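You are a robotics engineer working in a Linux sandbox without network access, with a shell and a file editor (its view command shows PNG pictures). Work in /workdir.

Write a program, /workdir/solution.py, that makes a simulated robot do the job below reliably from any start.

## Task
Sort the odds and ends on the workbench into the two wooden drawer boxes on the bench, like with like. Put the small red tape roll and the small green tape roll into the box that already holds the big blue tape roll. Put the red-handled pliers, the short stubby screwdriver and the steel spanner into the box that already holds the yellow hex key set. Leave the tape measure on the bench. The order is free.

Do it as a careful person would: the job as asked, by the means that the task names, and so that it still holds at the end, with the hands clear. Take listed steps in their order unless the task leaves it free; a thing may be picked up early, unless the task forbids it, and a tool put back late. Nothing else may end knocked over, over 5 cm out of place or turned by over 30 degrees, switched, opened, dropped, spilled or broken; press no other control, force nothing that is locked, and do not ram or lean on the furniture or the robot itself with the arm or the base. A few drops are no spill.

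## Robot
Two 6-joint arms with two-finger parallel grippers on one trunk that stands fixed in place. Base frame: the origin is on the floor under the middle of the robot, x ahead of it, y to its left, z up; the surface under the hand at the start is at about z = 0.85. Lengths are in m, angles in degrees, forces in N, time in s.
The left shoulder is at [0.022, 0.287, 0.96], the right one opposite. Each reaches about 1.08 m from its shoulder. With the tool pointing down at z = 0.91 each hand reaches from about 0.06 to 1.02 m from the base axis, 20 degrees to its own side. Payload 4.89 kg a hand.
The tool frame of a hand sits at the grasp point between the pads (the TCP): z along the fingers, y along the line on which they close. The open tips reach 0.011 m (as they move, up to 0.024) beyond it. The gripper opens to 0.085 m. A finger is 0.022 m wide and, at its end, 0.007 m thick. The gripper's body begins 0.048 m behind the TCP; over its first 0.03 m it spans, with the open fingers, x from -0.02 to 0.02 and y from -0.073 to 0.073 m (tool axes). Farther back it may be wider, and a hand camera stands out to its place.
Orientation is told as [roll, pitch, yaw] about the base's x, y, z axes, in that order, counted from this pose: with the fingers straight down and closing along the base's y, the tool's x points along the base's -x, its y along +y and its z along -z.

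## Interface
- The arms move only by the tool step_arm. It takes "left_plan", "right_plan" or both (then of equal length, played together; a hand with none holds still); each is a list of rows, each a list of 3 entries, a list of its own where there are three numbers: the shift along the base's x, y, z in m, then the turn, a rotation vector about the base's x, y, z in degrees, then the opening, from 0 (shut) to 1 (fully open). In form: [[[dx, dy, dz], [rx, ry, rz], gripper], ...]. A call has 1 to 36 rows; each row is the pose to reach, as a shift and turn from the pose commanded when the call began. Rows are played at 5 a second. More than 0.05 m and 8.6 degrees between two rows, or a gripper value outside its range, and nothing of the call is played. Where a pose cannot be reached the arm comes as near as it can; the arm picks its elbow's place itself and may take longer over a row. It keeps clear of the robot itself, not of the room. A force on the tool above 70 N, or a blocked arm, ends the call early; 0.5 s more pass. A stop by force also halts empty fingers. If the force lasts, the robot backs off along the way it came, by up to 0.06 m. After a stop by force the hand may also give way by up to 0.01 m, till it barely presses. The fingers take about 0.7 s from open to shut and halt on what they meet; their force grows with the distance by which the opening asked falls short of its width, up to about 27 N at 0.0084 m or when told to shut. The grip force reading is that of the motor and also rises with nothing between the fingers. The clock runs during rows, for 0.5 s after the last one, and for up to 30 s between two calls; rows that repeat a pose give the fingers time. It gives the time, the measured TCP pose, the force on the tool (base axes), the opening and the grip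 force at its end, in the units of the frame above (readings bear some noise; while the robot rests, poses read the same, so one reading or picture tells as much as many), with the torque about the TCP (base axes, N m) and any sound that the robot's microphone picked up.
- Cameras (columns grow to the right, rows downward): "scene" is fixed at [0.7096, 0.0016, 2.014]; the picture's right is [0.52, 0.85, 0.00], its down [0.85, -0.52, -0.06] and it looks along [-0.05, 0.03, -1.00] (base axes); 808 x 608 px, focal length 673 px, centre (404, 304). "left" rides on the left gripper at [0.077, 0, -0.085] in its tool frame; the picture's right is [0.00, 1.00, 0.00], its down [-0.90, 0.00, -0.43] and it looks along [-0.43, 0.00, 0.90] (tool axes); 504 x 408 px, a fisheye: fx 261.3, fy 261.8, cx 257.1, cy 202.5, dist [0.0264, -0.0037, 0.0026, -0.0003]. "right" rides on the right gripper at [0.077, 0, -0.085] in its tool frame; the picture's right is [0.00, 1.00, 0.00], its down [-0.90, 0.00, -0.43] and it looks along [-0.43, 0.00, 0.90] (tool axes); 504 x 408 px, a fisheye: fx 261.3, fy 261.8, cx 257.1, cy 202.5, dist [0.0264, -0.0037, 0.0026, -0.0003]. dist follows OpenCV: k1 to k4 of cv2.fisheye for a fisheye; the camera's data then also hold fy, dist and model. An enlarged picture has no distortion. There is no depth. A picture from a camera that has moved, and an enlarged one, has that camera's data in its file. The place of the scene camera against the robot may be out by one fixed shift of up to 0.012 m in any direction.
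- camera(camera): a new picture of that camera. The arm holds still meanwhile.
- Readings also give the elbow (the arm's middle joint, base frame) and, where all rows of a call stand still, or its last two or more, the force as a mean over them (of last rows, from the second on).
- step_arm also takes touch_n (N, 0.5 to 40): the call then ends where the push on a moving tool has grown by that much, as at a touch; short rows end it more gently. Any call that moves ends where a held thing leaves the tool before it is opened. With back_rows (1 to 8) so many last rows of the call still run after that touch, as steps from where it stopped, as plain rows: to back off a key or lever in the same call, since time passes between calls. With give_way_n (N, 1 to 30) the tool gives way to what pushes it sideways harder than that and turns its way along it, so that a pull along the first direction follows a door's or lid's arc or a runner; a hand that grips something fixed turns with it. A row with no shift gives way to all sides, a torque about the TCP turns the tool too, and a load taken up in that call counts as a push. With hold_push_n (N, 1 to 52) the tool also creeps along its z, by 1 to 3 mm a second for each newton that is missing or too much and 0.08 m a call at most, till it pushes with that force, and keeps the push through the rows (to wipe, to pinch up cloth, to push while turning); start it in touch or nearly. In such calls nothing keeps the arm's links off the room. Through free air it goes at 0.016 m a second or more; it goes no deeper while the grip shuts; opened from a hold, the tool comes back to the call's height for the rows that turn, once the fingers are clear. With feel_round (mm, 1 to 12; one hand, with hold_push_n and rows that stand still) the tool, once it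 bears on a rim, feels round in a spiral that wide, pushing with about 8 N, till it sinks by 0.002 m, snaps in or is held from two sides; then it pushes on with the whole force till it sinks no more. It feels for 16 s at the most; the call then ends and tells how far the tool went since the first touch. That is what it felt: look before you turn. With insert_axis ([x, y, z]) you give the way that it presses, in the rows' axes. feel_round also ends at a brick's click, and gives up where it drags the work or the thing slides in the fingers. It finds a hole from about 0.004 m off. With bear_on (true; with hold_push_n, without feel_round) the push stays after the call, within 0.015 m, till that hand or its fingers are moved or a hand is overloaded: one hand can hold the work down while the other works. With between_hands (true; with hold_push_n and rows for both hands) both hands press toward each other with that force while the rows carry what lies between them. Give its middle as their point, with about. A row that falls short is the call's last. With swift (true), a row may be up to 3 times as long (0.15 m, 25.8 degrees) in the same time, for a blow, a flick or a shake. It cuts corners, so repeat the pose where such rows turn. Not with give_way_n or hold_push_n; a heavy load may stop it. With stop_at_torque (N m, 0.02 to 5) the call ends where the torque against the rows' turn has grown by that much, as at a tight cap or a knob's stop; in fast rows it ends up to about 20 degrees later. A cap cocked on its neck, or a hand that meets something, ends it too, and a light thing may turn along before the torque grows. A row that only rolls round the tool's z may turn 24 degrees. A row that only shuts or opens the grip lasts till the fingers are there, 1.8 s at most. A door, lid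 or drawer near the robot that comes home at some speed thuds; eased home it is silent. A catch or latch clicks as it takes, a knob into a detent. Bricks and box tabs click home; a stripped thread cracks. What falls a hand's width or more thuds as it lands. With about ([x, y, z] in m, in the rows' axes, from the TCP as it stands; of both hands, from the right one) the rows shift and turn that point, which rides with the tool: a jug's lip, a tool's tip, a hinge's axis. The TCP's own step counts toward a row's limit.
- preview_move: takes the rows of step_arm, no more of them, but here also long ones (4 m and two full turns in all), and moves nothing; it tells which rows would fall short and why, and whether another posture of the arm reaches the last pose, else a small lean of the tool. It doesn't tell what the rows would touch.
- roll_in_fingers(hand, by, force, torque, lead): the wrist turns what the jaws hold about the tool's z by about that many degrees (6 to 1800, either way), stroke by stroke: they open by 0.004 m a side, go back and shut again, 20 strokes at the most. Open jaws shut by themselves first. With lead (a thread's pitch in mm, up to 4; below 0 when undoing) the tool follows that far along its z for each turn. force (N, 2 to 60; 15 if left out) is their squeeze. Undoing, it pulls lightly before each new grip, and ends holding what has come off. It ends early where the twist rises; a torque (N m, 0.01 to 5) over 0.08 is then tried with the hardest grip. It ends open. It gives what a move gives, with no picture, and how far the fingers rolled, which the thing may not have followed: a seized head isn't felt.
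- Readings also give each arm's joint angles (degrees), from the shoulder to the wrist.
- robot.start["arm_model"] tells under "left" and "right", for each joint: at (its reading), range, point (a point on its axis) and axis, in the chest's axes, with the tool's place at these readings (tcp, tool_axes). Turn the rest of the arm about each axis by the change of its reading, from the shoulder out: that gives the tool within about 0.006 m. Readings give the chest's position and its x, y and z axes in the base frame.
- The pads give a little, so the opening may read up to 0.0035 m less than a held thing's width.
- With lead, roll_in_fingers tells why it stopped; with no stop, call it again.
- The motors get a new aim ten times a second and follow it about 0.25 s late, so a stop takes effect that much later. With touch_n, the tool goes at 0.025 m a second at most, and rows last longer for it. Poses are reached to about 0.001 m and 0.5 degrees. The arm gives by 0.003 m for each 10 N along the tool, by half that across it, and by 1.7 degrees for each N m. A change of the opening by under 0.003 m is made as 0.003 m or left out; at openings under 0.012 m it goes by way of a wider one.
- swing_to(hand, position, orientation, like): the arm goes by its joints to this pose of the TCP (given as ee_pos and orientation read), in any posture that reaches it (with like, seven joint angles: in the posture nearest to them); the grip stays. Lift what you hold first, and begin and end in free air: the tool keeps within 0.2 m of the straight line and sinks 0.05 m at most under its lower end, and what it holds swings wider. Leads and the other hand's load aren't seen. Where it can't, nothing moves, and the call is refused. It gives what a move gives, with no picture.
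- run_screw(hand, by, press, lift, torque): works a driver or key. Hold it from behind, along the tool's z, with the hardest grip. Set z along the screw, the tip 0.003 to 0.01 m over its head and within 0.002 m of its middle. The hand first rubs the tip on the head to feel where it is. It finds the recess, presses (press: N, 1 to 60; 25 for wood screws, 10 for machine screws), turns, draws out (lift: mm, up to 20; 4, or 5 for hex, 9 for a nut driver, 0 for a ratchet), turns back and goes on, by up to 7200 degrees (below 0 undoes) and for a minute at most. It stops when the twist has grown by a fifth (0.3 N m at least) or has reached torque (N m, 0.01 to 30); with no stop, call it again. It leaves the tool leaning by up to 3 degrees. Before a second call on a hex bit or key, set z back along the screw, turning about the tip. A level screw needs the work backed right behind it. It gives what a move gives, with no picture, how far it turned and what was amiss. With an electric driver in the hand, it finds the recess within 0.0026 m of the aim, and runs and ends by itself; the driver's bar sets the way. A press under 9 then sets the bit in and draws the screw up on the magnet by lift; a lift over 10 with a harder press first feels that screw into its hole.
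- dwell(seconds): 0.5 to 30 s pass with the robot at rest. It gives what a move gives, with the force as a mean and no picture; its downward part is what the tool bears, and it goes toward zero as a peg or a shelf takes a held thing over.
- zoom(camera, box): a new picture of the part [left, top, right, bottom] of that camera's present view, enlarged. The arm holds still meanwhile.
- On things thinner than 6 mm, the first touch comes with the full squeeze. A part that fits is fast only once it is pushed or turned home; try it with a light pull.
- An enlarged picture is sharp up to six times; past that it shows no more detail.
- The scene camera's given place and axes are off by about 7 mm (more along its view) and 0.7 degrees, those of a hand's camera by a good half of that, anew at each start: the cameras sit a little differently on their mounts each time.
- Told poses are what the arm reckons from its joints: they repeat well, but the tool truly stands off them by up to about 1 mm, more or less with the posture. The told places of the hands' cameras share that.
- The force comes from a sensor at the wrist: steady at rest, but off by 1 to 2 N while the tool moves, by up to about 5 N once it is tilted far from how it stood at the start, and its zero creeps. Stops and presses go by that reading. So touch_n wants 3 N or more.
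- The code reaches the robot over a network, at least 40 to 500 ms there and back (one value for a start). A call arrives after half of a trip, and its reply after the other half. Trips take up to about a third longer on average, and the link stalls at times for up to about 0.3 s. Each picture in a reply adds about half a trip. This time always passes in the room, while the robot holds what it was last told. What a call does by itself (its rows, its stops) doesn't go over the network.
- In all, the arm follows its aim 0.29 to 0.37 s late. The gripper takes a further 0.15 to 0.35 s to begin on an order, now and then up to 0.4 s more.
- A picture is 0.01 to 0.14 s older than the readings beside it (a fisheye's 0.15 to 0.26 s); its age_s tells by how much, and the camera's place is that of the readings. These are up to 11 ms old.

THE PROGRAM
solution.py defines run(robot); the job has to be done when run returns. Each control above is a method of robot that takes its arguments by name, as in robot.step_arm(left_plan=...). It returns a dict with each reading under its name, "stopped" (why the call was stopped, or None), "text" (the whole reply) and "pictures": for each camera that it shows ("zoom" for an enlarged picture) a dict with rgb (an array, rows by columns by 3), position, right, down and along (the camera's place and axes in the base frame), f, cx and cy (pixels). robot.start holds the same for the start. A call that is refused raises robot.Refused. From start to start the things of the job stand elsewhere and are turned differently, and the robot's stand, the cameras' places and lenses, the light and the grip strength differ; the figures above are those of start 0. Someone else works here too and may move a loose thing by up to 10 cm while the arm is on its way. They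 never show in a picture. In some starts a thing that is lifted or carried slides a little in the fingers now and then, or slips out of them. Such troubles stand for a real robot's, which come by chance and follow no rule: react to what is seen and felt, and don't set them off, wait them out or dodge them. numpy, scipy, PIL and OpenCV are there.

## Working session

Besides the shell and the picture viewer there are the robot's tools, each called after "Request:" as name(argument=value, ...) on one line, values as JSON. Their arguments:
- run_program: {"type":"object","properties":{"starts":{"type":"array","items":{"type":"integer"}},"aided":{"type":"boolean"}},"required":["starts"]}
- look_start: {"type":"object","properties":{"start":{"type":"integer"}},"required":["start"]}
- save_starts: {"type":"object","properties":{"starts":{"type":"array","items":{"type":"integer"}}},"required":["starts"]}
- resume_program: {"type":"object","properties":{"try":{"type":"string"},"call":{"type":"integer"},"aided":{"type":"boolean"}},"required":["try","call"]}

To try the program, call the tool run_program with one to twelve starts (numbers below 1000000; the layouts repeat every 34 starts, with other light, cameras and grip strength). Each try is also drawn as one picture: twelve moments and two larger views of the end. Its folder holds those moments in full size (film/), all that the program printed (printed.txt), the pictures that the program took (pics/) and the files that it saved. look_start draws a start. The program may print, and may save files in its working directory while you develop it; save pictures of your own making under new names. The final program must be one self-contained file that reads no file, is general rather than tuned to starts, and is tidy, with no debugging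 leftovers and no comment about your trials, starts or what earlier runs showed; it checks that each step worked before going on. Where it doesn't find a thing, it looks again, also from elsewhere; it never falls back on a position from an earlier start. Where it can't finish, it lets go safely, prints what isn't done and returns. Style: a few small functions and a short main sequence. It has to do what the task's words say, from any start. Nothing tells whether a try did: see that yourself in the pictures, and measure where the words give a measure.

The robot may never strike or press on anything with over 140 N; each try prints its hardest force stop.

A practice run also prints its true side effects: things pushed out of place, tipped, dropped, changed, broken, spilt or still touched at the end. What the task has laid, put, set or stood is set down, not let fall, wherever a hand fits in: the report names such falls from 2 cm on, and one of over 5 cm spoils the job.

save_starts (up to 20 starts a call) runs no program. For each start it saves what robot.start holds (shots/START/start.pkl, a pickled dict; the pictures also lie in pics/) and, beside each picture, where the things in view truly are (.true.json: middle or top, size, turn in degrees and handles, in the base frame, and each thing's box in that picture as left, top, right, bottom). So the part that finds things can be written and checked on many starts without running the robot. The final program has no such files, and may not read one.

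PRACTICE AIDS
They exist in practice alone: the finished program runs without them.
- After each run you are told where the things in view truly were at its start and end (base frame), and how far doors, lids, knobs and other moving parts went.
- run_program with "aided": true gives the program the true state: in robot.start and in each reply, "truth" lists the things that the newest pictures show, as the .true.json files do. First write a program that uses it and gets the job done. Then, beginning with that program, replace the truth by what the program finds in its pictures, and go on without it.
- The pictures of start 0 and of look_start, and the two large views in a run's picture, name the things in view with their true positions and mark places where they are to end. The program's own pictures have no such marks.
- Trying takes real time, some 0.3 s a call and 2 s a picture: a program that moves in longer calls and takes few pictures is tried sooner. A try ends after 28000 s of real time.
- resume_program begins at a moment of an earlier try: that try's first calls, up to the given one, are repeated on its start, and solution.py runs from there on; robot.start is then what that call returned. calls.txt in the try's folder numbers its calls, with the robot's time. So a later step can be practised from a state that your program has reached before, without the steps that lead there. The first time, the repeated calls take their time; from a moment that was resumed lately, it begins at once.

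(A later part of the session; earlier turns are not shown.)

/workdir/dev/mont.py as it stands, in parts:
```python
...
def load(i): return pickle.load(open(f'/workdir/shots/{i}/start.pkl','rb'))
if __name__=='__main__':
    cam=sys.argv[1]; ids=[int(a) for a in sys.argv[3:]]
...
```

View /workdir/dev/m1.png

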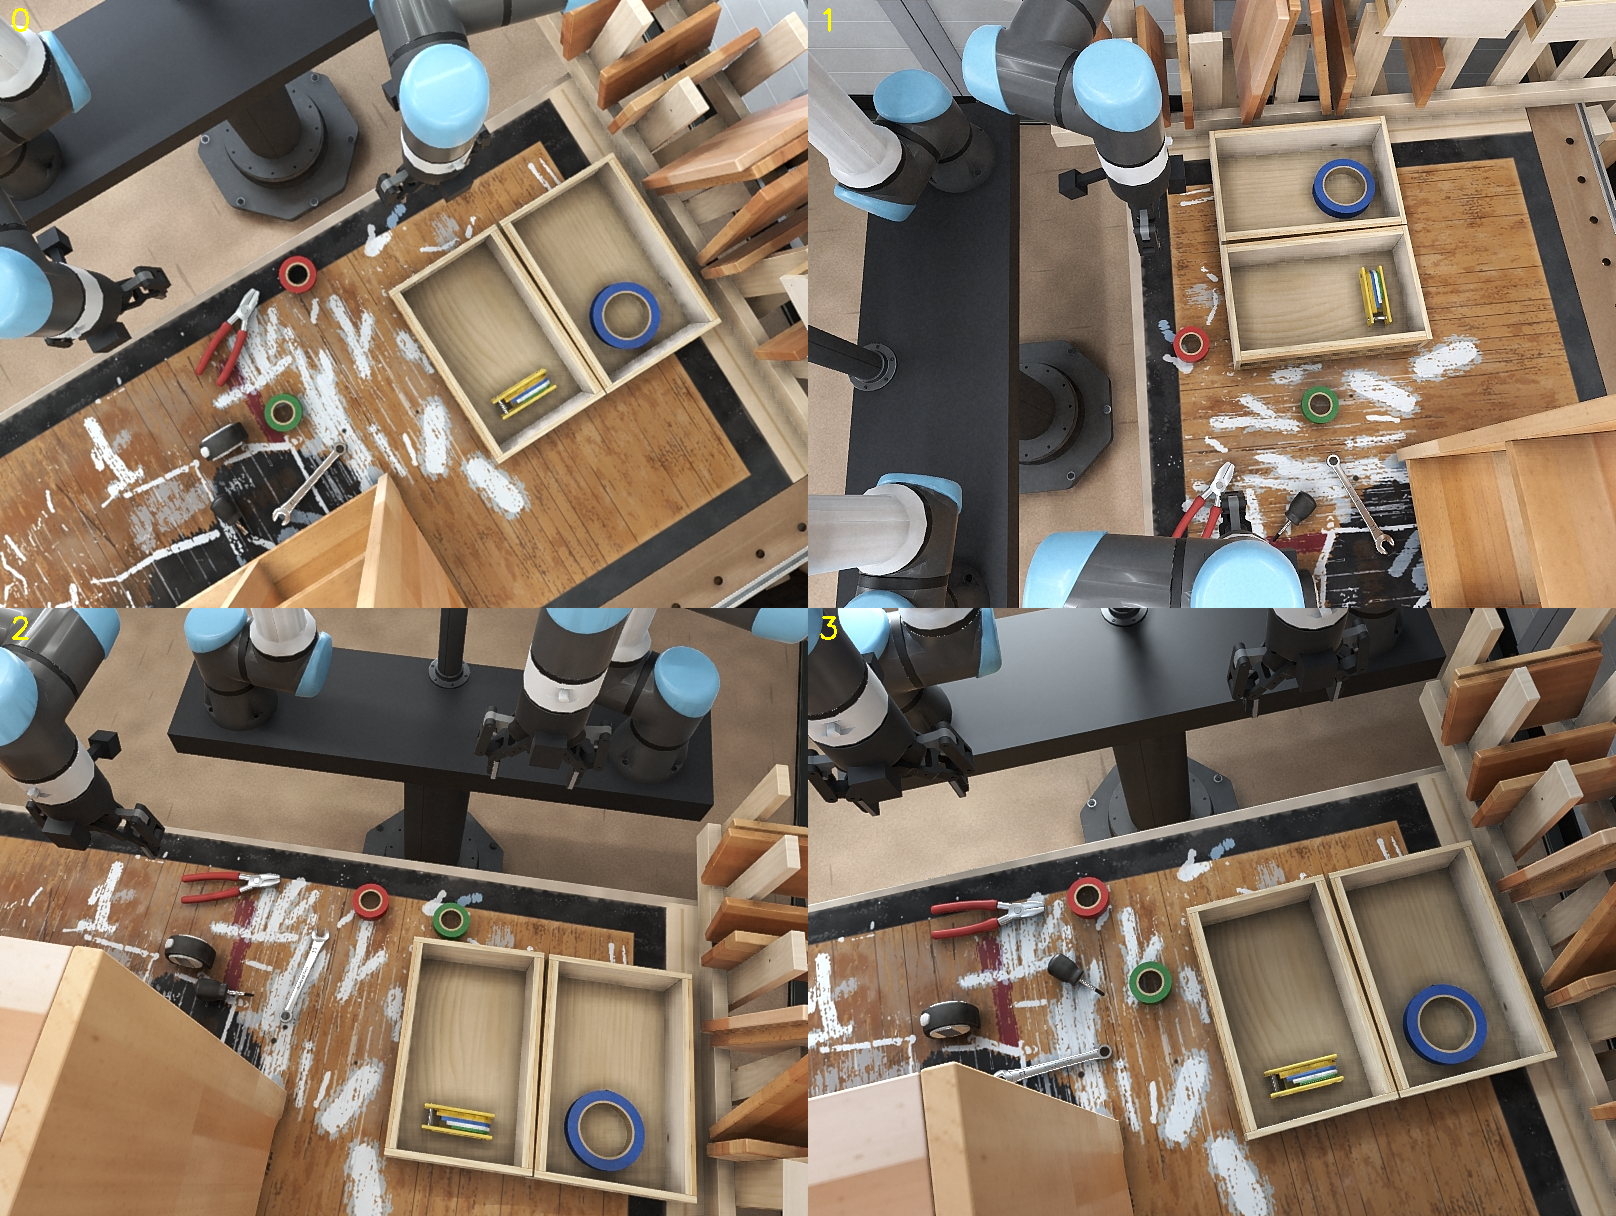

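View /workdir/dev/m2.png

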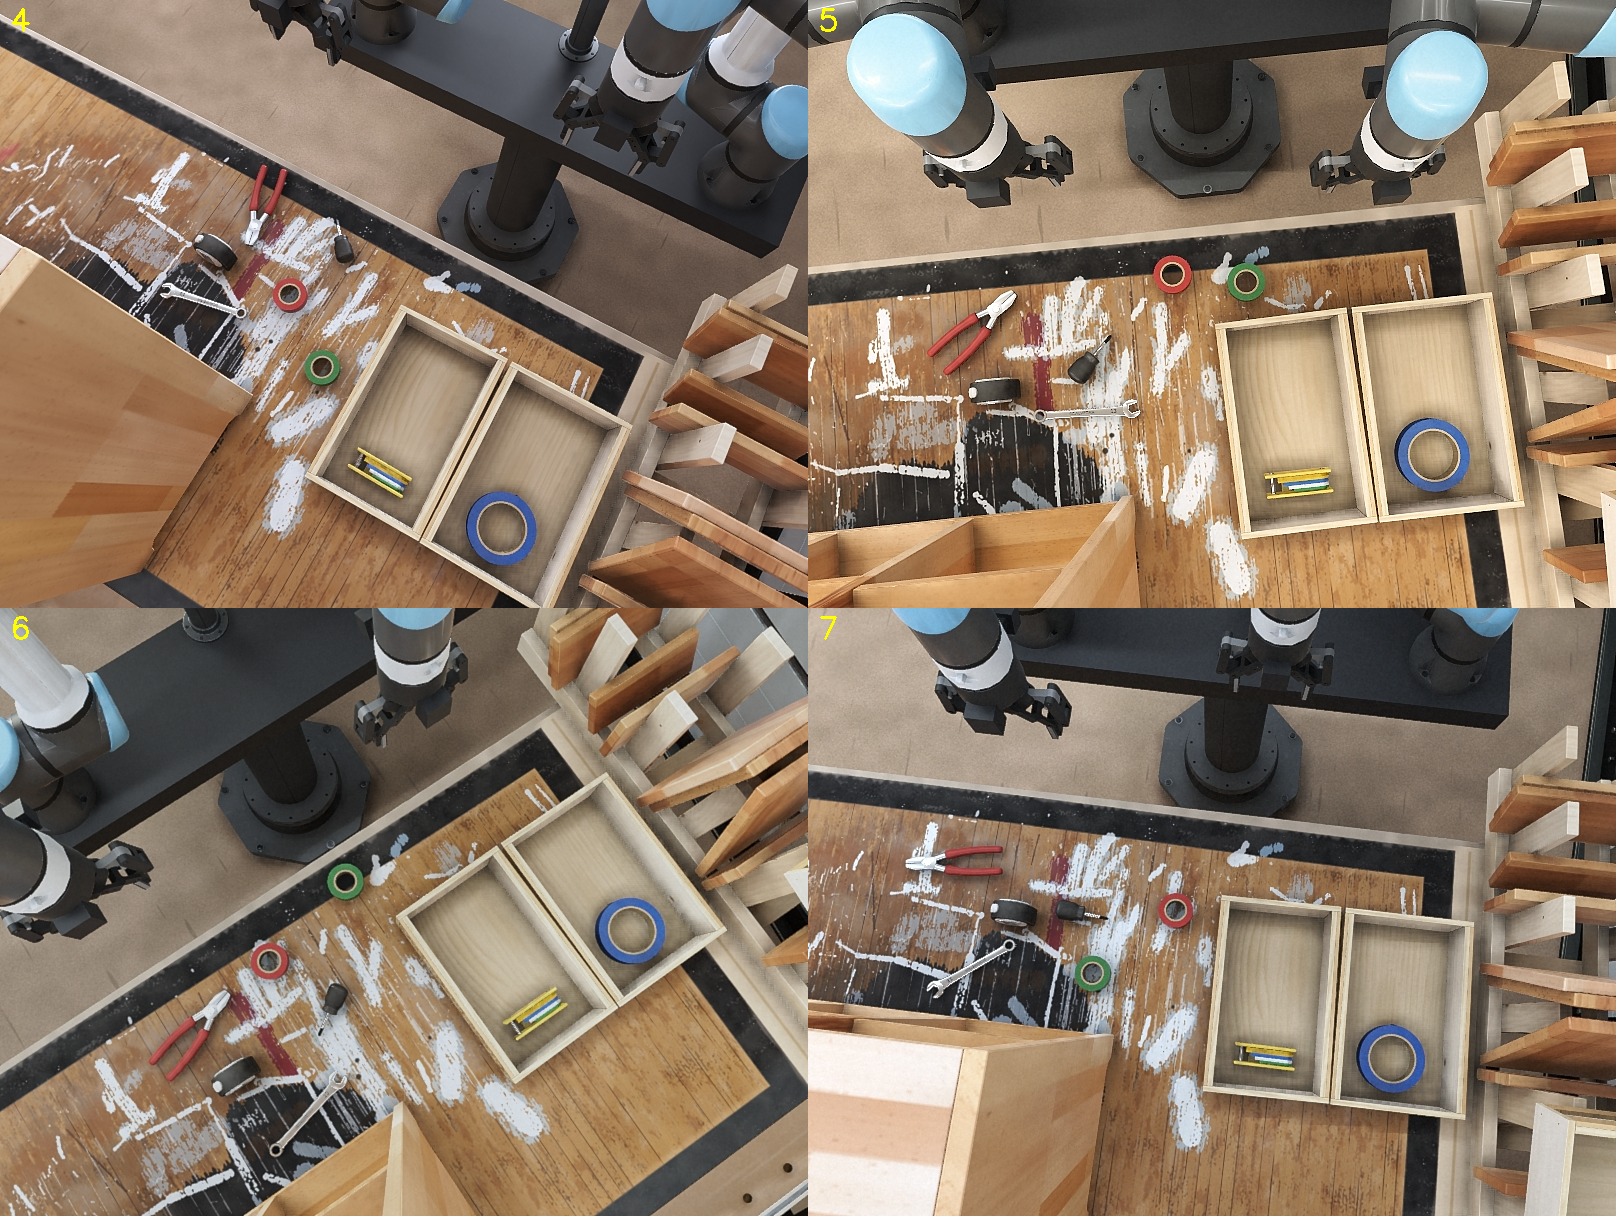

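```bash
cd /workdir; cat > solution.py <<'E'
import numpy as np, pickle, time
from scipy.spatial.transform import Rotation as Rot
def proj(p,X):
    d=np.array(X)-p['position']; v=np.array([d@p['right'],d@p['down'],d@p['along']])
    if 'dist' in p:
        r=np.hypot(v[0],v[1]); t=np.arctan2(r,v[2]); k=p['dist']; td=t*(1+k[0]*t**2+k[1]*t**4+k[2]*t**6+k[3]*t**8)
        return p['cx']+p['f']*td*v[0]/r,p['cy']+p['fy']*td*v[1]/r
    return p['cx']+p['f']*v[0]/v[2],p['cy']+p['f']*v[1]/v[2]
def show(r):
    print(r['text']); print({c:{a:(b if a!='rgb' else b.shape) for a,b in p.items()} for c,p in r.get('pictures',{}).items()})
def run(robot):
    s=robot.start; sc=s['pictures']['scene']
    print(s['truth'])
    r=robot.zoom(camera='scene',box=[180,250,380,400]); show(r)
    r=robot.zoom(camera='scene',box=[180,400,380,550]); show(r)
    cur=np.array(s['right_ee_pos'])
    for tgt in ([0.55,-0.237,1.0],[0.70,-0.3,1.05],[0.79,-0.32,1.0]):
        d=np.array(tgt)-cur; n=int(np.ceil(np.linalg.norm(d)/0.04))
        rows=[[list(d*(i+1)/n),[0,0,0],1.0] for i in range(n)]
        print(robot.preview_move(right_plan=rows))
        r=robot.step_arm(right_plan=rows); show(r); cur=np.array(tgt)
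        r=robot.camera(camera='right'); show(r)
        r=robot.zoom(camera='right',box=[130,110,380,340]); show(r)
    r=robot.zoom(camera='scene',box=[0,200,400,608]); show(r)
    print(r.keys())
E
```

```text
(no output)
```

Request:
run_program(starts=[0], aided=true)

```text
start 0: the program ran to its end; ended at 9 s after 15 calls; force stops 0; side effects: none; picture: runs/002_start0/film.png
truly, at the start (base frame, m): insulating tape middle [0.513, -0.092, 0.859], turned -43.0 degrees; drawer box middle [0.781, 0.344, 0.89], turned -90.0 degrees; insulating tape middle [0.7, -0.232, 0.859], turned -82.0 degrees; pliers middle [0.549, -0.237, 0.858], turned 121.0 degrees; drawer box middle [0.783, 0.128, 0.89], turned -89.0 degrees; stubby screwdriver middle [0.809, -0.393, 0.866], turned 9.0 degrees; spanner middle [0.825, -0.256, 0.854], turned -72.0 degrees; tape measure middle [0.69, -0.34, 0.883], turned -90.0 degrees; hex key set middle [0.883, 0.128, 0.87], turned -90.0 degrees
truly, at the end (base frame, m): insulating tape middle [0.513, -0.092, 0.859], turned -43.0 degrees; drawer box middle [0.781, 0.344, 0.89], turned -90.0 degrees; insulating tape middle [0.7, -0.232, 0.859], turned -82.0 degrees; pliers middle [0.549, -0.237, 0.858], turned 121.0 degrees; drawer box middle [0.783, 0.128, 0.89], turned -89.0 degrees; stubby screwdriver middle [0.809, -0.393, 0.866], turned 9.0 degrees; spanner middle [0.825, -0.256, 0.854], turned -72.0 degrees; tape measure middle [0.69, -0.34, 0.883], turned -90.0 degrees; beech cabinet middle [1.045, -0.496, 1.18], turned -90.0 degrees; hex key set middle [0.883, 0.128, 0.87], turned -90.0 degrees
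s': [[0.783, -0.397, 0.866]]}, {'name': 'spanner', 'centre': [0.825, -0.256, 0.854], 'size': [0.174, 0.03, 0.009], 'yaw': -72.0, 'tilt': 1, 'foot_top_z': [0.848, 0.859], 'handles': [[0.825, -0.257, 0.854]]}, {'name': 'tape measure', 'centre': [0.69, -0.34, 0.883], 'size': [0.072, 0.032, 0.067], 'yaw': -90.0, 'tilt': 1, 'foot_top_z': [0.85, 0.917]}, {'name': 'beech cabinet', 'centre': [1.045, -0.496, 1.18], 'size': [0.72, 0.334, 0.66], 'yaw': -90.0, 'tilt': 0, 'foot_top_z': [0.85, 1.51]}, {'name': 'hex key set', 'centre': [0.883, 0.128, 0.87], 'size': [0.105, 0.036, 0.028], 'yaw': -90.0, 'tilt': 0, 'foot_top_z': [0.856, 0.884]}], 'pictures': {}}
time: 8.0
left_ee_pos: [0.5431, 0.1411, 1.1625]
left_orientation: [0.0, 0.0, 0.1]
left_ft_force: [0.0, 0.3, -0.2]
left_moment: [-0.05, 0.02, 0.0]
left_width: 0.0852
left_grasp_force: 0.1
left_joint angles: [16.1, 6.8, 0.0, 79.9, 86.7, 90.0, 16.2]
left_elbow: [0.1059, 0.399, 1.3821]
right_ee_pos: [0.7896, -0.3197, 0.9996]
right_orientation: [0.0, 0.2, 0.0]
right_ft_force: [0.1, 0.7, 0.1]
right_moment: [-0.13, 0.0, 0.02]
right_width: 0.0852
right_grasp_force: 0.0
right_joint angles: [-2.7, 34.2, 0.0, 66.0, 100.0, 90.0, -2.7]
right_elbow: [0.2991, -0.424, 1.311]
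right joints allow a turn about the tool's z of: [170.0, -170.0]
chest position: [-0.0001, 0.0002, 0.96]
chest axes: [[1.0, 0.0, 0.0], [0.0, 1.0, 0.0], [0.0, 0.0, 1.0]]
{}
taken
{'right': {'position': array([ 0.7128, -0.3203,  1.0847]), 'right': array([-8.0e-04,  1.0e+00,  1.5e-03]), 'down': array([9.033e-01, 1.000e-04, 4.290e-01]), 'along': array([ 0.429 ,  0.0017, -0.9033]), 'f': 261.3, 'cx': 257.1, 'cy': 202.5, 'fy': 261.8, 'dist': array([ 0.0264, -0.0037,  0.0026, -0.0003]), 'model': 'fisheye', 'age_s': 0.219, 'rgb': (408, 504, 3)}}
1.69 times; it has an f, cx and cy of its own
{'zoom': {'position': array([ 0.7137, -0.3206,  1.0848]), 'right': array([-6.0e-04,  1.0e+00,  1.5e-03]), 'down': array([ 0.903 , -0.    ,  0.4297]), 'along': array([ 0.4297,  0.0017, -0.903 ]), 'f': 442.7, 'cx': 256.8, 'cy': 201.3, 'age_s': 0.224, 'rgb': (504, 504, 3)}}
1.49 times; it has an f, cx and cy of its own
{'zoom': {'position': array([7.096e-01, 1.600e-03, 2.014e+00]), 'right': array([0.5187, 0.855 , 0.    ]), 'down': array([ 0.8536, -0.5178, -0.0564]), 'along': array([-0.0482,  0.0292, -0.9984]), 'f': 1002.6, 'cx': 602.0, 'cy': 155.0, 'age_s': 0.111, 'rgb': (608, 808, 3)}}
dict_keys(['stopped', 'text', '1.49 times; it has an f, cx and cy of its own', 'truth', 'pictures'])
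```

```bash
cd /workdir; ls -R runs/002_start0 | head -60; cat runs/002_start0/calls.txt; grep -v "^left_\|^chest" runs/002_start0/printed.txt | cut -c1-700 | head -70
```

```text
runs/002_start0:
calls.txt
film
film.png
pics
printed.txt
solution.py

runs/002_start0/film:
00_0s.png
01_0s.png
02_0s.png
03_6s.png
04_6s.png
05_6s.png
06_6s.png
07_6s.png
08_6s.png
09_9s.png
10_9s.png
11_9s.png

runs/002_start0/pics:
000_left.json
000_left.png
000_right.json
000_right.png
000_scene.json
000_scene.png
001_zoom.json
001_zoom.png
002_zoom.json
002_zoom.png
005_right.json
005_right.png
006_zoom.json
006_zoom.png
010_right.json
010_right.png
011_zoom.json
011_zoom.png
014_right.json
014_right.png
015_zoom.json
015_zoom.png
016_zoom.json
016_zoom.png
1 0.2 s zoom
2 0.6 s zoom
3 0.9 s preview_move
4 2.8 s step_arm
5 3.0 s camera
6 3.4 s zoom
7 3.7 s preview_move
8 5.6 s step_arm
9 5.8 s camera
10 6.2 s zoom
11 6.5 s preview_move
12 8.0 s step_arm
13 8.2 s camera
14 8.6 s zoom
15 8.9 s zoom
[{'name': 'insulating tape', 'centre': [0.513, -0.092, 0.859], 'size': [0.062, 0.062, 0.019], 'yaw': -43.0, 'tilt': 0, 'foot_top_z': [0.85, 0.869]}, {'name': 'drawer box', 'centre': [0.781, 0.344, 0.89], 'size': [0.218, 0.324, 0.08], 'yaw': -90.0, 'tilt': 0, 'foot_top_z': [0.85, 0.93]}, {'name': 'insulating tape', 'centre': [0.7, -0.232, 0.859], 'size': [0.062, 0.062, 0.019], 'yaw': -82.0, 'tilt': 0, 'foot_top_z': [0.85, 0.869]}, {'name': 'pliers', 'centre': [0.549, -0.237, 0.858], 'size': [0.173, 0.04, 0.016], 'yaw': 121.0, 'tilt': 1, 'foot_top_z': [0.848, 0.867], 'handles': [[0.563, -0.276, 0.857]]}, {'name': 'drawer box', 'centre': [0.783, 0.128, 0.89], 'size': [0.204, 0.324, 0.08], 'yaw'
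4.04 times; it has an f, cx and cy of its own
{'zoom': {'position': array([7.096e-01, 1.600e-03, 2.014e+00]), 'right': array([0.5187, 0.855 , 0.    ]), 'down': array([ 0.8536, -0.5178, -0.0564]), 'along': array([-0.0482,  0.0292, -0.9984]), 'f': 2718.1, 'cx': 905.0, 'cy': 219.2, 'age_s': 0.113, 'rgb': (608, 808, 3)}}
4.04 times; it has an f, cx and cy of its own
{'zoom': {'position': array([7.096e-01, 1.600e-03, 2.014e+00]), 'right': array([0.5187, 0.855 , 0.    ]), 'down': array([ 0.8536, -0.5178, -0.0564]), 'along': array([-0.0482,  0.0292, -0.9984]), 'f': 2718.1, 'cx': 905.0, 'cy': -386.8, 'age_s': 0.115, 'rgb': (608, 808, 3)}}
{'stopped': None, 'text': 'every row is in reach', 'every row is in reach': '', 'truth': [{'name': 'insulating tape', 'centre': [0.513, -0.092, 0.859], 'size': [0.062, 0.062, 0.019], 'yaw': -43.0, 'tilt': 0, 'foot_top_z': [0.85, 0.869]}, {'name': 'drawer box', 'centre': [0.781, 0.344, 0.89], 'size': [0.218, 0.324, 0.08], 'yaw': -90.0, 'tilt': 0, 'foot_top_z': [0.85, 0.93]}, {'name': 'insulating tape', 'centre': [0.7, -0.232, 0.859], 'size': [0.062, 0.062, 0.019], 'yaw': -82.0, 'tilt': 0, 'foot_top_z': [0.85, 0.869]}, {'name': 'pliers', 'centre': [0.549, -0.237, 0.858], 'size': [0.173, 0.04, 0.016], 'yaw': 121.0, 'tilt': 1, 'foot_top_z': [0.848, 0.867], 'handles': [[0.563, -0.276, 0.857]]}, {
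time: 2.8
right_ee_pos: [0.5495, -0.237, 0.9996]
right_orientation: [-0.1, 0.2, 0.0]
right_ft_force: [0.4, 0.5, 0.1]
right_moment: [-0.1, 0.07, 0.03]
right_width: 0.0852
right_grasp_force: 0.0
right_joint angles: [5.7, 5.5, 0.0, 105.6, 110.9, 90.0, 5.7]
right_elbow: [0.1001, -0.4091, 1.3831]
right joints allow a turn about the tool's z of: [170.0, -180.0]
{}
taken
{'right': {'position': array([ 0.4732, -0.2374,  1.0849]), 'right': array([-8.0e-04,  1.0e+00,  1.5e-03]), 'down': array([9.033e-01, 1.000e-04, 4.292e-01]), 'along': array([ 0.4292,  0.0016, -0.9033]), 'f': 261.3, 'cx': 257.1, 'cy': 202.5, 'fy': 261.8, 'dist': array([ 0.0264, -0.0037,  0.0026, -0.0003]), 'model': 'fisheye', 'age_s': 0.23, 'rgb': (408, 504, 3)}}
1.69 times; it has an f, cx and cy of its own
{'zoom': {'position': array([ 0.4732, -0.2375,  1.0849]), 'right': array([-8.0e-04,  1.0e+00,  1.8e-03]), 'down': array([ 9.030e-01, -1.000e-04,  4.298e-01]), 'along': array([ 0.4298,  0.0019, -0.903 ]), 'f': 442.7, 'cx': 256.8, 'cy': 201.3, 'age_s': 0.222, 'rgb': (504, 504, 3)}}
{'stopped': None, 'text': 'every row is in reach', 'every row is in reach': '', 'truth': [{'name': 'insulating tape', 'centre': [0.513, -0.092, 0.859], 'size': [0.062, 0.062, 0.019], 'yaw': -43.0, 'tilt': 0, 'foot_top_z': [0.85, 0.869]}, {'name': 'drawer box', 'centre': [0.781, 0.344, 0.89], 'size': [0.218, 0.324, 0.08], 'yaw': -90.0, 'tilt': 0, 'foot_top_z': [0.85, 0.93]}, {'name': 'insulating tape', 'centre': [0.7, -0.232, 0.859], 'size': [0.062, 0.062, 0.019], 'yaw': -82.0, 'tilt': 0, 'foot_top_z': [0.85, 0.869]}, {'name': 'pliers', 'centre': [0.549, -0.237, 0.858], 'size': [0.173, 0.04, 0.016], 'yaw': 121.0, 'tilt': 1, 'foot_top_z': [0.848, 0.867], 'handles': [[0.563, -0.276, 0.857]]}, {
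time: 5.6
right_ee_pos: [0.6999, -0.3, 1.0502]
right_orientation: [0.0, 0.1, 0.0]
right_ft_force: [0.2, -0.1, -0.3]
right_moment: [-0.02, 0.03, 0.0]
right_width: 0.0852
right_grasp_force: 0.0
right_joint angles: [-1.3, 20.8, 0.0, 78.7, 99.4, 90.0, -1.3]
right_elbow: [0.211, -0.4161, 1.3571]
right joints allow a turn about the tool's z of: [170.0, -170.0]
{}
taken
{'right': {'position': array([ 0.6234, -0.3005,  1.1351]), 'right': array([-8.0e-04,  1.0e+00,  1.7e-03]), 'down': array([ 9.031e-01, -1.000e-04,  4.295e-01]), 'along': array([ 0.4295,  0.0018, -0.9031]), 'f': 261.3, 'cx': 257.1, 'cy': 202.5, 'fy': 261.8, 'dist': array([ 0.0264, -0.0037,  0.0026, -0.0003]), 'model': 'fisheye', 'age_s': 0.229, 'rgb': (408, 504, 3)}}
1.69 times; it has an f, cx and cy of its own
{'zoom': {'position': array([ 0.6233, -0.3005,  1.135 ]), 'right': array([-8.0e-04,  1.0e+00,  1.5e-03]), 'down': array([ 0.9028, -0.    ,  0.4301]), 'along': array([ 0.4301,  0.0016, -0.9028]), 'f': 442.7, 'cx': 256.8, 'cy': 201.3, 'age_s': 0.22, 'rgb': (504, 504, 3)}}
{'stopped': None, 'text': 'every row is in reach', 'every row is in reach': '', 'truth': [{'name': 'insulating tape', 'centre': [0.513, -0.092, 0.859], 'size': [0.062, 0.062, 0.019], 'yaw': -43.0, 'tilt': 0, 'foot_top_z': [0.85, 0.869]}, {'name': 'drawer box', 'centre': [0.781, 0.344, 0.89], 'size': [0.218, 0.324, 0.08], 'yaw': -90.0, 'tilt': 0, 'foot_top_z': [0.85, 0.93]}, {'name': 'insulating tape', 'centre': [0.7, -0.232, 0.859], 'size': [0.062, 0.062, 0.019], 'yaw': -82.0, 'tilt': 0, 'foot_top_z': [0.85, 0.869]}, {'name': 'pliers', 'centre': [0.549, -0.237, 0.858], 'size': [0.173, 0.04, 0.016], 'yaw': 121.0, 'tilt': 1, 'foot_top_z': [0.848, 0.867], 'handles': [[0.563, -0.276, 0.857]]}, {
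time: 8.0
right_ee_pos: [0.7896, -0.3197, 0.9996]
right_orientation: [0.0, 0.2, 0.0]
right_ft_force: [0.1, 0.7, 0.1]
right_moment: [-0.13, 0.0, 0.02]
right_width: 0.0852
right_grasp_force: 0.0
right_joint angles: [-2.7, 34.2, 0.0, 66.0, 100.0, 90.0, -2.7]
right_elbow: [0.2991, -0.424, 1.311]
right joints allow a turn about the tool's z of: [170.0, -170.0]
{}
taken
{'right': {'position': array([ 0.7128, -0.3203,  1.0847]), 'right': array([-8.0e-04,  1.0e+00,  1.5e-03]), 'down': array([9.033e-01, 1.000e-04, 4.290e-01]), 'along': array([ 0.429 ,  0.0017, -0.9033]), 'f': 261.3, 'cx': 257.1, 'cy': 202.5, 'fy': 261.8, 'dist': array([ 0.0264, -0.0037,  0.0026, -0.0003]), 'model': 'fisheye', 'age_s': 0.219, 'rgb': (408, 504, 3)}}
1.69 times; it has an f, cx and cy of its own
{'zoom': {'position': array([ 0.7137, -0.3206,  1.0848]), 'right': array([-6.0e-04,  1.0e+00,  1.5e-03]), 'down': array([ 0.903 , -0.    ,  0.4297]), 'along': array([ 0.4297,  0.0017, -0.903 ]), 'f': 442.7, 'cx': 256.8, 'cy': 201.3, 'age_s': 0.224, 'rgb': (504, 504, 3)}}
1.49 times; it has an f, cx and cy of its own
{'zoom': {'position': array([7.096e-01, 1.600e-03, 2.014e+00]), 'right': array([0.5187, 0.855 , 0.    ]), 'down': array([ 0.8536, -0.5178, -0.0564]), 'along': array([-0.0482,  0.0292, -0.9984]), 'f': 1002.6, 'cx': 602.0, 'cy': 155.0, 'age_s': 0.111, 'rgb': (608, 808, 3)}}
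dict_keys(['stopped', 'text', '1.49 times; it has an f, cx and cy of its own', 'truth', 'pictures'])
```

View /workdir/runs/002_start0/film.png

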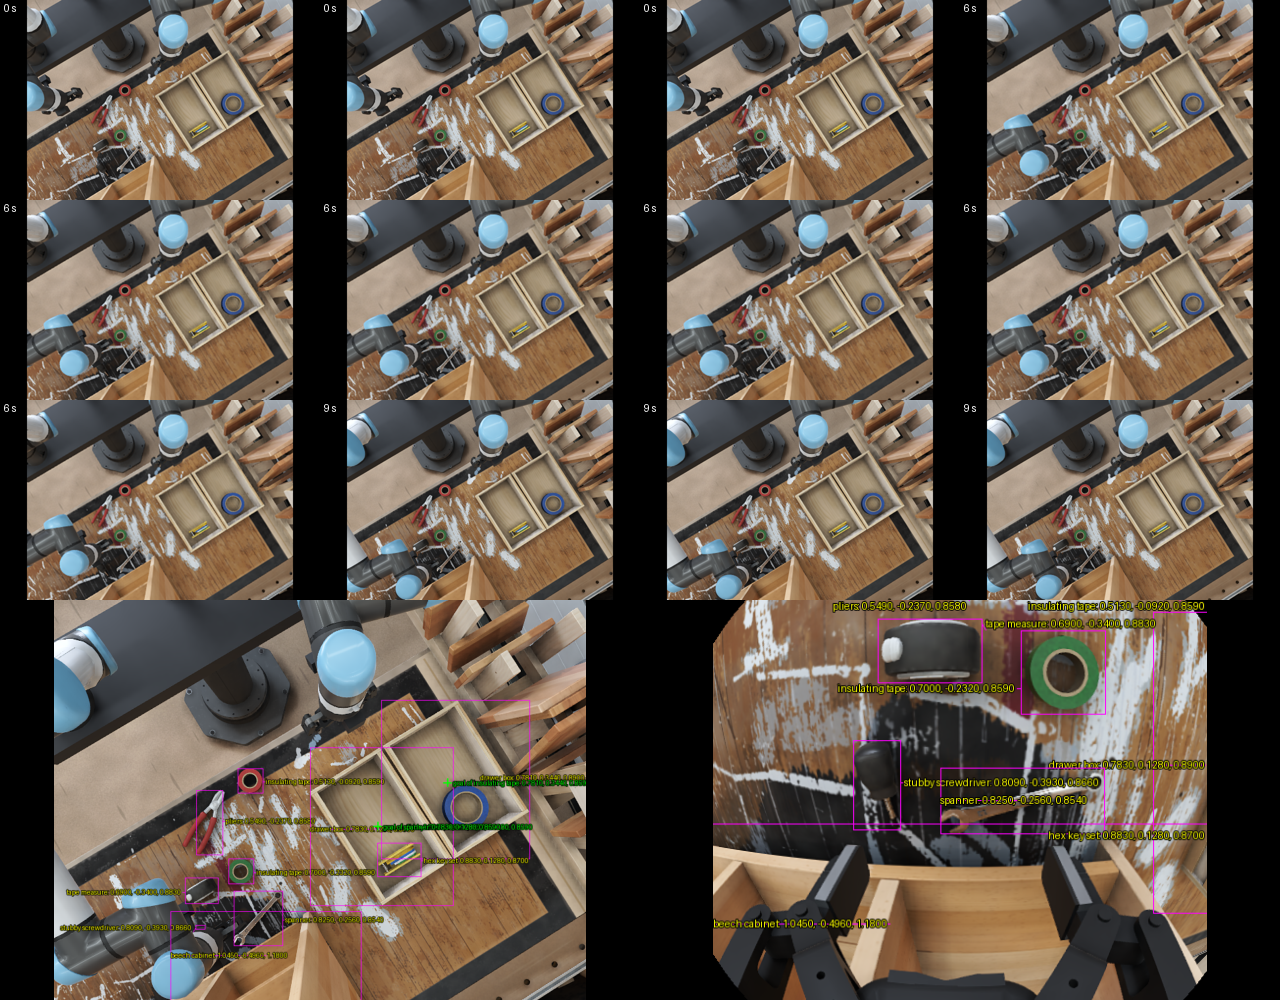

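```bash
cd /workdir; cat > dev/tile.py <<'E'
import sys,cv2,numpy as np
def tile(ims,n,out,labels=None):
    h=max(i.shape[0] for i in ims); w=max(i.shape[1] for i in ims)
    rows=(len(ims)+n-1)//n; M=np.zeros((h*rows,w*n,3),np.uint8)
    for k,im in enumerate(ims):
        if im.ndim==2: im=cv2.cvtColor(im,cv2.COLOR_GRAY2BGR)
        im=np.ascontiguousarray(im).copy()
        if labels: cv2.putText(im,str(labels[k]),(4,16),0,0.5,(0,255,255),1)
        M[k//n*h:k//n*h+im.shape[0],k%n*w:k%n*w+im.shape[1]]=im
    cv2.imwrite(out,M)
if __name__=='__main__':
    tile([cv2.imread(f) for f in sys.argv[3:]],int(sys.argv[2]),sys.argv[1],[f.split('/')[-1] for f in sys.argv[3:]])
E
P=runs/002_start0/pics; python3 dev/tile.py dev/a.png 2 $P/001_zoom.png $P/002_zoom.png;  python3 dev/tile.py dev/b.png 3 $P/005_right.png $P/010_right.png $P/014_right.png $P/006_zoom.png $P/011_zoom.png $P/015_zoom.png
```

```text
(no output)
```

View /workdir/dev/a.png

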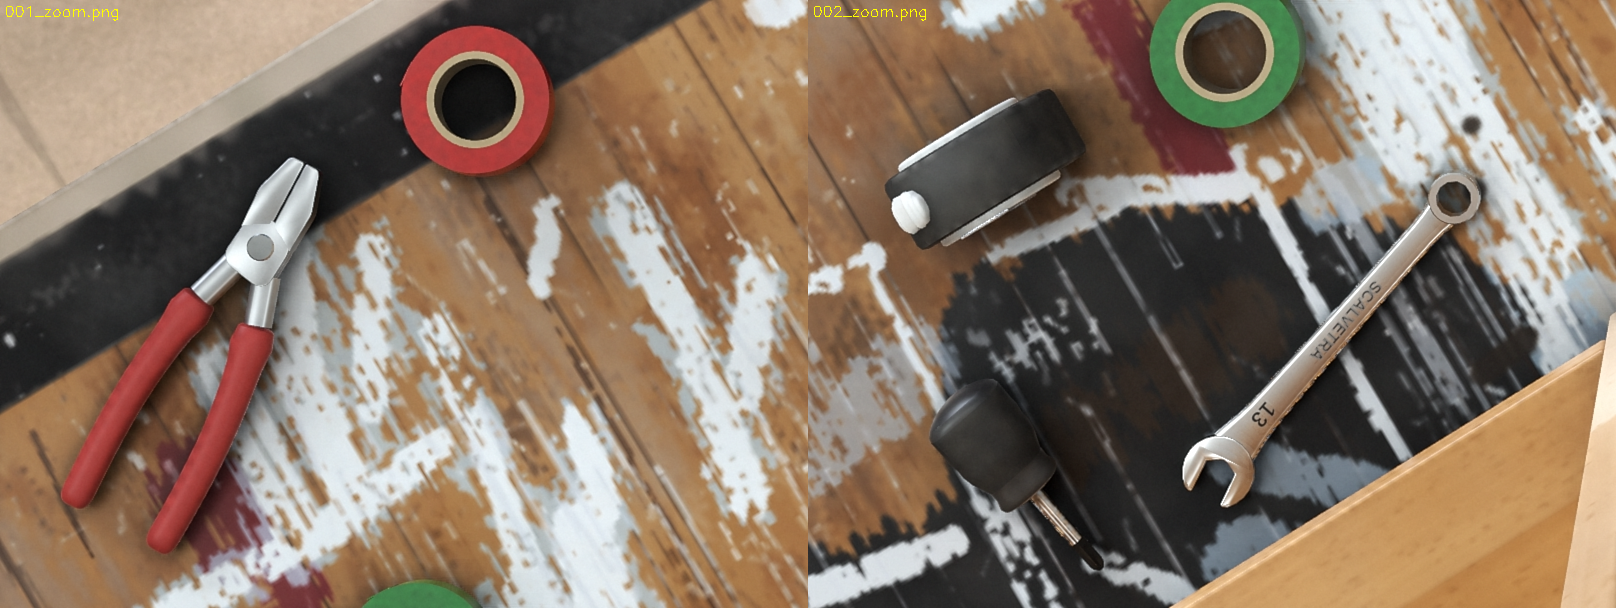

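View /workdir/dev/b.png

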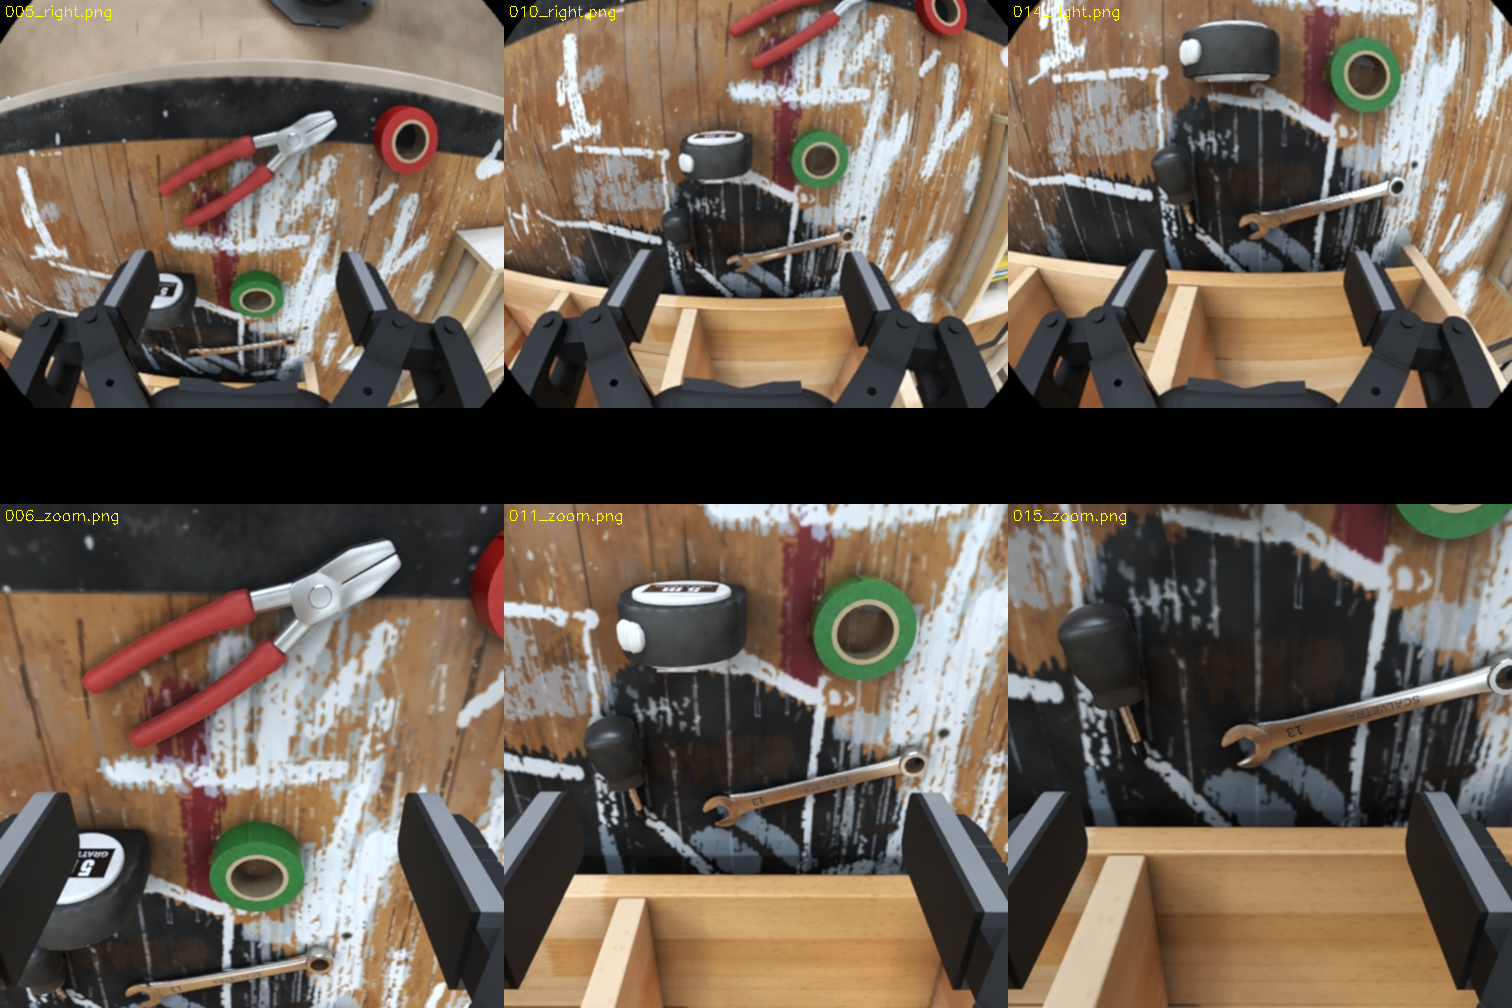

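```bash
cd /workdir; cat > solution.py <<'E'
import numpy as np, pickle, time
from scipy.spatial.transform import Rotation as Rot
def proj(p,X):
    d=np.array(X)-p['position']; v=np.array([d@p['right'],d@p['down'],d@p['along']])
    return p['cx']+p['f']*v[0]/v[2],p['cy']+p['f']*v[1]/v[2]
def run(robot):
    s=robot.start; sc=s['pictures']['scene']
    out=[]
    r=robot.swing_to(hand='left',position=[0.35,0.35,1.25],orientation=[0,0,0])
    for ori,g in (([90,0,0],1.0),([90,0,0],0.0),([90,90,0],1.0),([90,90,0],0.5),([90,90,0],0.0)):
        try:
            r=robot.swing_to(hand='right',position=[0.62,0.08,1.2],orientation=ori)
        except robot.Refused as e:
            print(ori,e); continue
        r=robot.step_arm(right_plan=[[[0,0,0],[0,0,0],g]]*5)
        print(r['text'])
        u,v=proj(sc,[0.62,-0.02,1.2])
        z=robot.zoom(camera='scene',box=[int(u-170),int(v-128),int(u+170),int(v+128)])
        out.append((r['right_ee_pos'],r['right_orientation'],r['right_width'],z['pictures']['zoom']))
    pickle.dump(out,open('hand.pkl','wb'))
E
```

```text
(no output)
```

Request:
run_program(starts=[0])

```text
start 0: the program ran to its end; ended at 25 s after 16 calls; force stops 0; side effects: none; picture: runs/003_start0/film.png
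truly, at the start (base frame, m): insulating tape middle [0.513, -0.092, 0.859], turned -43.0 degrees; drawer box middle [0.781, 0.344, 0.89], turned -90.0 degrees; insulating tape middle [0.7, -0.232, 0.859], turned -82.0 degrees; pliers middle [0.549, -0.237, 0.858], turned 121.0 degrees; drawer box middle [0.783, 0.128, 0.89], turned -89.0 degrees; stubby screwdriver middle [0.809, -0.393, 0.866], turned 9.0 degrees; spanner middle [0.825, -0.256, 0.854], turned -72.0 degrees; tape measure middle [0.69, -0.34, 0.883], turned -90.0 degrees; hex key set middle [0.883, 0.128, 0.87], turned -90.0 degrees
truly, at the end (base frame, m): insulating tape middle [0.513, -0.092, 0.859], turned -43.0 degrees; drawer box middle [0.781, 0.344, 0.89], turned -90.0 degrees; insulating tape middle [0.7, -0.232, 0.859], turned -82.0 degrees; pliers middle [0.549, -0.237, 0.858], turned 121.0 degrees; drawer box middle [0.783, 0.128, 0.89], turned -89.0 degrees; stubby screwdriver middle [0.809, -0.393, 0.866], turned 9.0 degrees; spanner middle [0.825, -0.256, 0.854], turned -72.0 degrees; drawer front middle [0.423, 0.594, 0.955], turned -90.0 degrees; drawer front middle [0.403, 0.602, 0.955], turned -90.0 degrees; hex key set middle [0.883, 0.128, 0.87], turned -90.0 degrees; drawer front middle [0.526, 0.592, 0.942], turned -90.0 degrees; drawer front middle [0.584, 0.592, 0.958], turned -90.0 degrees
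0], [0.0, 0.0, 1.0]]
time: 16.9
left_ee_pos: [0.3502, 0.3498, 1.2501]
left_orientation: [0.0, 0.0, 0.1]
left_ft_force: [0.2, 0.2, -0.4]
left_mean force: [-0.13, 0.17, -0.35]
left_moment: [-0.05, 0.03, -0.01]
left_width: 0.0852
left_grasp_force: 0.0
left_joint angles: [-13.1, -27.1, 0.0, 94.0, 66.8, 90.0, -13.0]
left_elbow: [-0.127, 0.369, 1.3379]
right_ee_pos: [0.6201, 0.08, 1.1999]
right_orientation: [-48.8, 89.8, -138.7]
right_ft_force: [-2.8, -2.0, 1.0]
right_mean force: [-2.71, -2.12, 0.6]
right_moment: [-0.2, -0.23, -0.32]
right_width: 0.0852
right_grasp_force: 0.0
right_joint angles: [12.2, 30.0, 0.0, 64.1, 3.3, -12.1, -0.5]
right_elbow: [0.2659, -0.3679, 1.3278]
right joints allow a turn about the tool's z of: [170.0, -170.0]
chest position: [-0.0001, 0.0002, 0.96]
chest axes: [[1.0, 0.0, 0.0], [0.0, 1.0, 0.0], [0.0, 0.0, 1.0]]
time: 20.8
left_ee_pos: [0.3502, 0.3498, 1.2501]
left_orientation: [0.0, 0.0, 0.1]
left_ft_force: [-0.1, 0.2, -0.5]
left_mean force: [-0.14, 0.17, -0.39]
left_moment: [-0.06, -0.01, -0.02]
left_width: 0.0852
left_grasp_force: 0.0
left_joint angles: [-13.1, -27.1, 0.0, 94.0, 66.9, 90.0, -13.0]
left_elbow: [-0.127, 0.369, 1.3379]
right_ee_pos: [0.6201, 0.08, 1.1998]
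right_orientation: [-49.2, 89.8, -139.1]
right_ft_force: [-2.7, -2.2, 0.8]
right_mean force: [-2.72, -2.09, 0.61]
right_moment: [-0.17, -0.23, -0.3]
right_width: 0.0424
right_grasp_force: 0.1
right_joint angles: [12.2, 30.0, 0.0, 64.1, 3.3, -12.1, -0.5]
right_elbow: [0.2659, -0.3679, 1.3278]
right joints allow a turn about the tool's z of: [170.0, -170.0]
chest position: [-0.0001, 0.0002, 0.96]
chest axes: [[1.0, 0.0, 0.0], [0.0, 1.0, 0.0], [0.0, 0.0, 1.0]]
time: 24.7
left_ee_pos: [0.3502, 0.3498, 1.2501]
left_orientation: [0.0, 0.0, 0.1]
left_ft_force: [0.0, 0.2, -0.5]
left_mean force: [-0.1, 0.17, -0.35]
left_moment: [-0.04, 0.01, -0.02]
left_width: 0.0852
left_grasp_force: 0.1
left_joint angles: [-13.1, -27.1, 0.0, 94.0, 66.9, 90.0, -13.0]
left_elbow: [-0.127, 0.369, 1.3379]
right_ee_pos: [0.6201, 0.08, 1.1999]
right_orientation: [-48.8, 89.8, -138.7]
right_ft_force: [-2.5, -2.3, 0.6]
right_mean force: [-2.7, -2.11, 0.62]
right_moment: [-0.15, -0.22, -0.28]
right_width: 0.0
right_grasp_force: 17.0
right_joint angles: [12.2, 30.0, 0.0, 64.1, 3.3, -12.1, -0.5]
right_elbow: [0.2659, -0.3679, 1.3278]
right joints allow a turn about the tool's z of: [170.0, -170.0]
chest position: [-0.0001, 0.0002, 0.96]
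chest axes: [[1.0, 0.0, 0.0], [0.0, 1.0, 0.0], [0.0, 0.0, 1.0]]
```

```bash
cd /workdir; cat > dev/handview.py <<'E'
import pickle,numpy as np,cv2,sys
sys.path.insert(0,'dev'); from tile import tile
from scipy.spatial.transform import Rotation as Rot
out=pickle.load(open('runs/003_start0/hand.pkl','rb'))
R0=np.diag([-1.,1,-1]); ims=[]
for pos,ori,w,p in out:
    R=Rot.from_euler('xyz',ori,degrees=True).as_matrix()@R0
    ax=0 if abs(R[2,0])<0.5 else 1
    a=np.arange(-0.13,0.13,0.0005); z=np.arange(-0.33,0.05,0.0005)
    Z,A=np.meshgrid(z,a)
    X=np.array(pos)+A[...,None]*R[:,ax]+Z[...,None]*R[:,2]
    d=X-p['position']; u=p['cx']+p['f']*(d@p['right'])/(d@p['along']); v=p['cy']+p['f']*(d@p['down'])/(d@p['along'])
    im=cv2.remap(p['rgb'][:,:,::-1].copy(),u.astype('f4'),v.astype('f4'),1)
    im=(255*(im/255.)**0.6).astype('u1')
    for t in np.arange(-0.3,0.05,0.05):
        c=int((t+0.33)/0.0005); cv2.line(im,(c,0),(c,600),(0,255,0),1); cv2.putText(im,f'{t:.2f}',(c,510),0,0.4,(0,0,255))
    for t in np.arange(-0.1,0.11,0.05):
        c=int((t+0.13)/0.0005); cv2.line(im,(0,c),(800,c),(0,255,0),1); cv2.putText(im,f'{"xy"[ax]}{t:.2f}',(0,c),0,0.4,(0,0,255))
    ims.append(im)
tile([ims[0],ims[1],ims[2],ims[4]],2,'dev/a.png')
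E
python3 dev/handview.py
```

```text
(no output)
```

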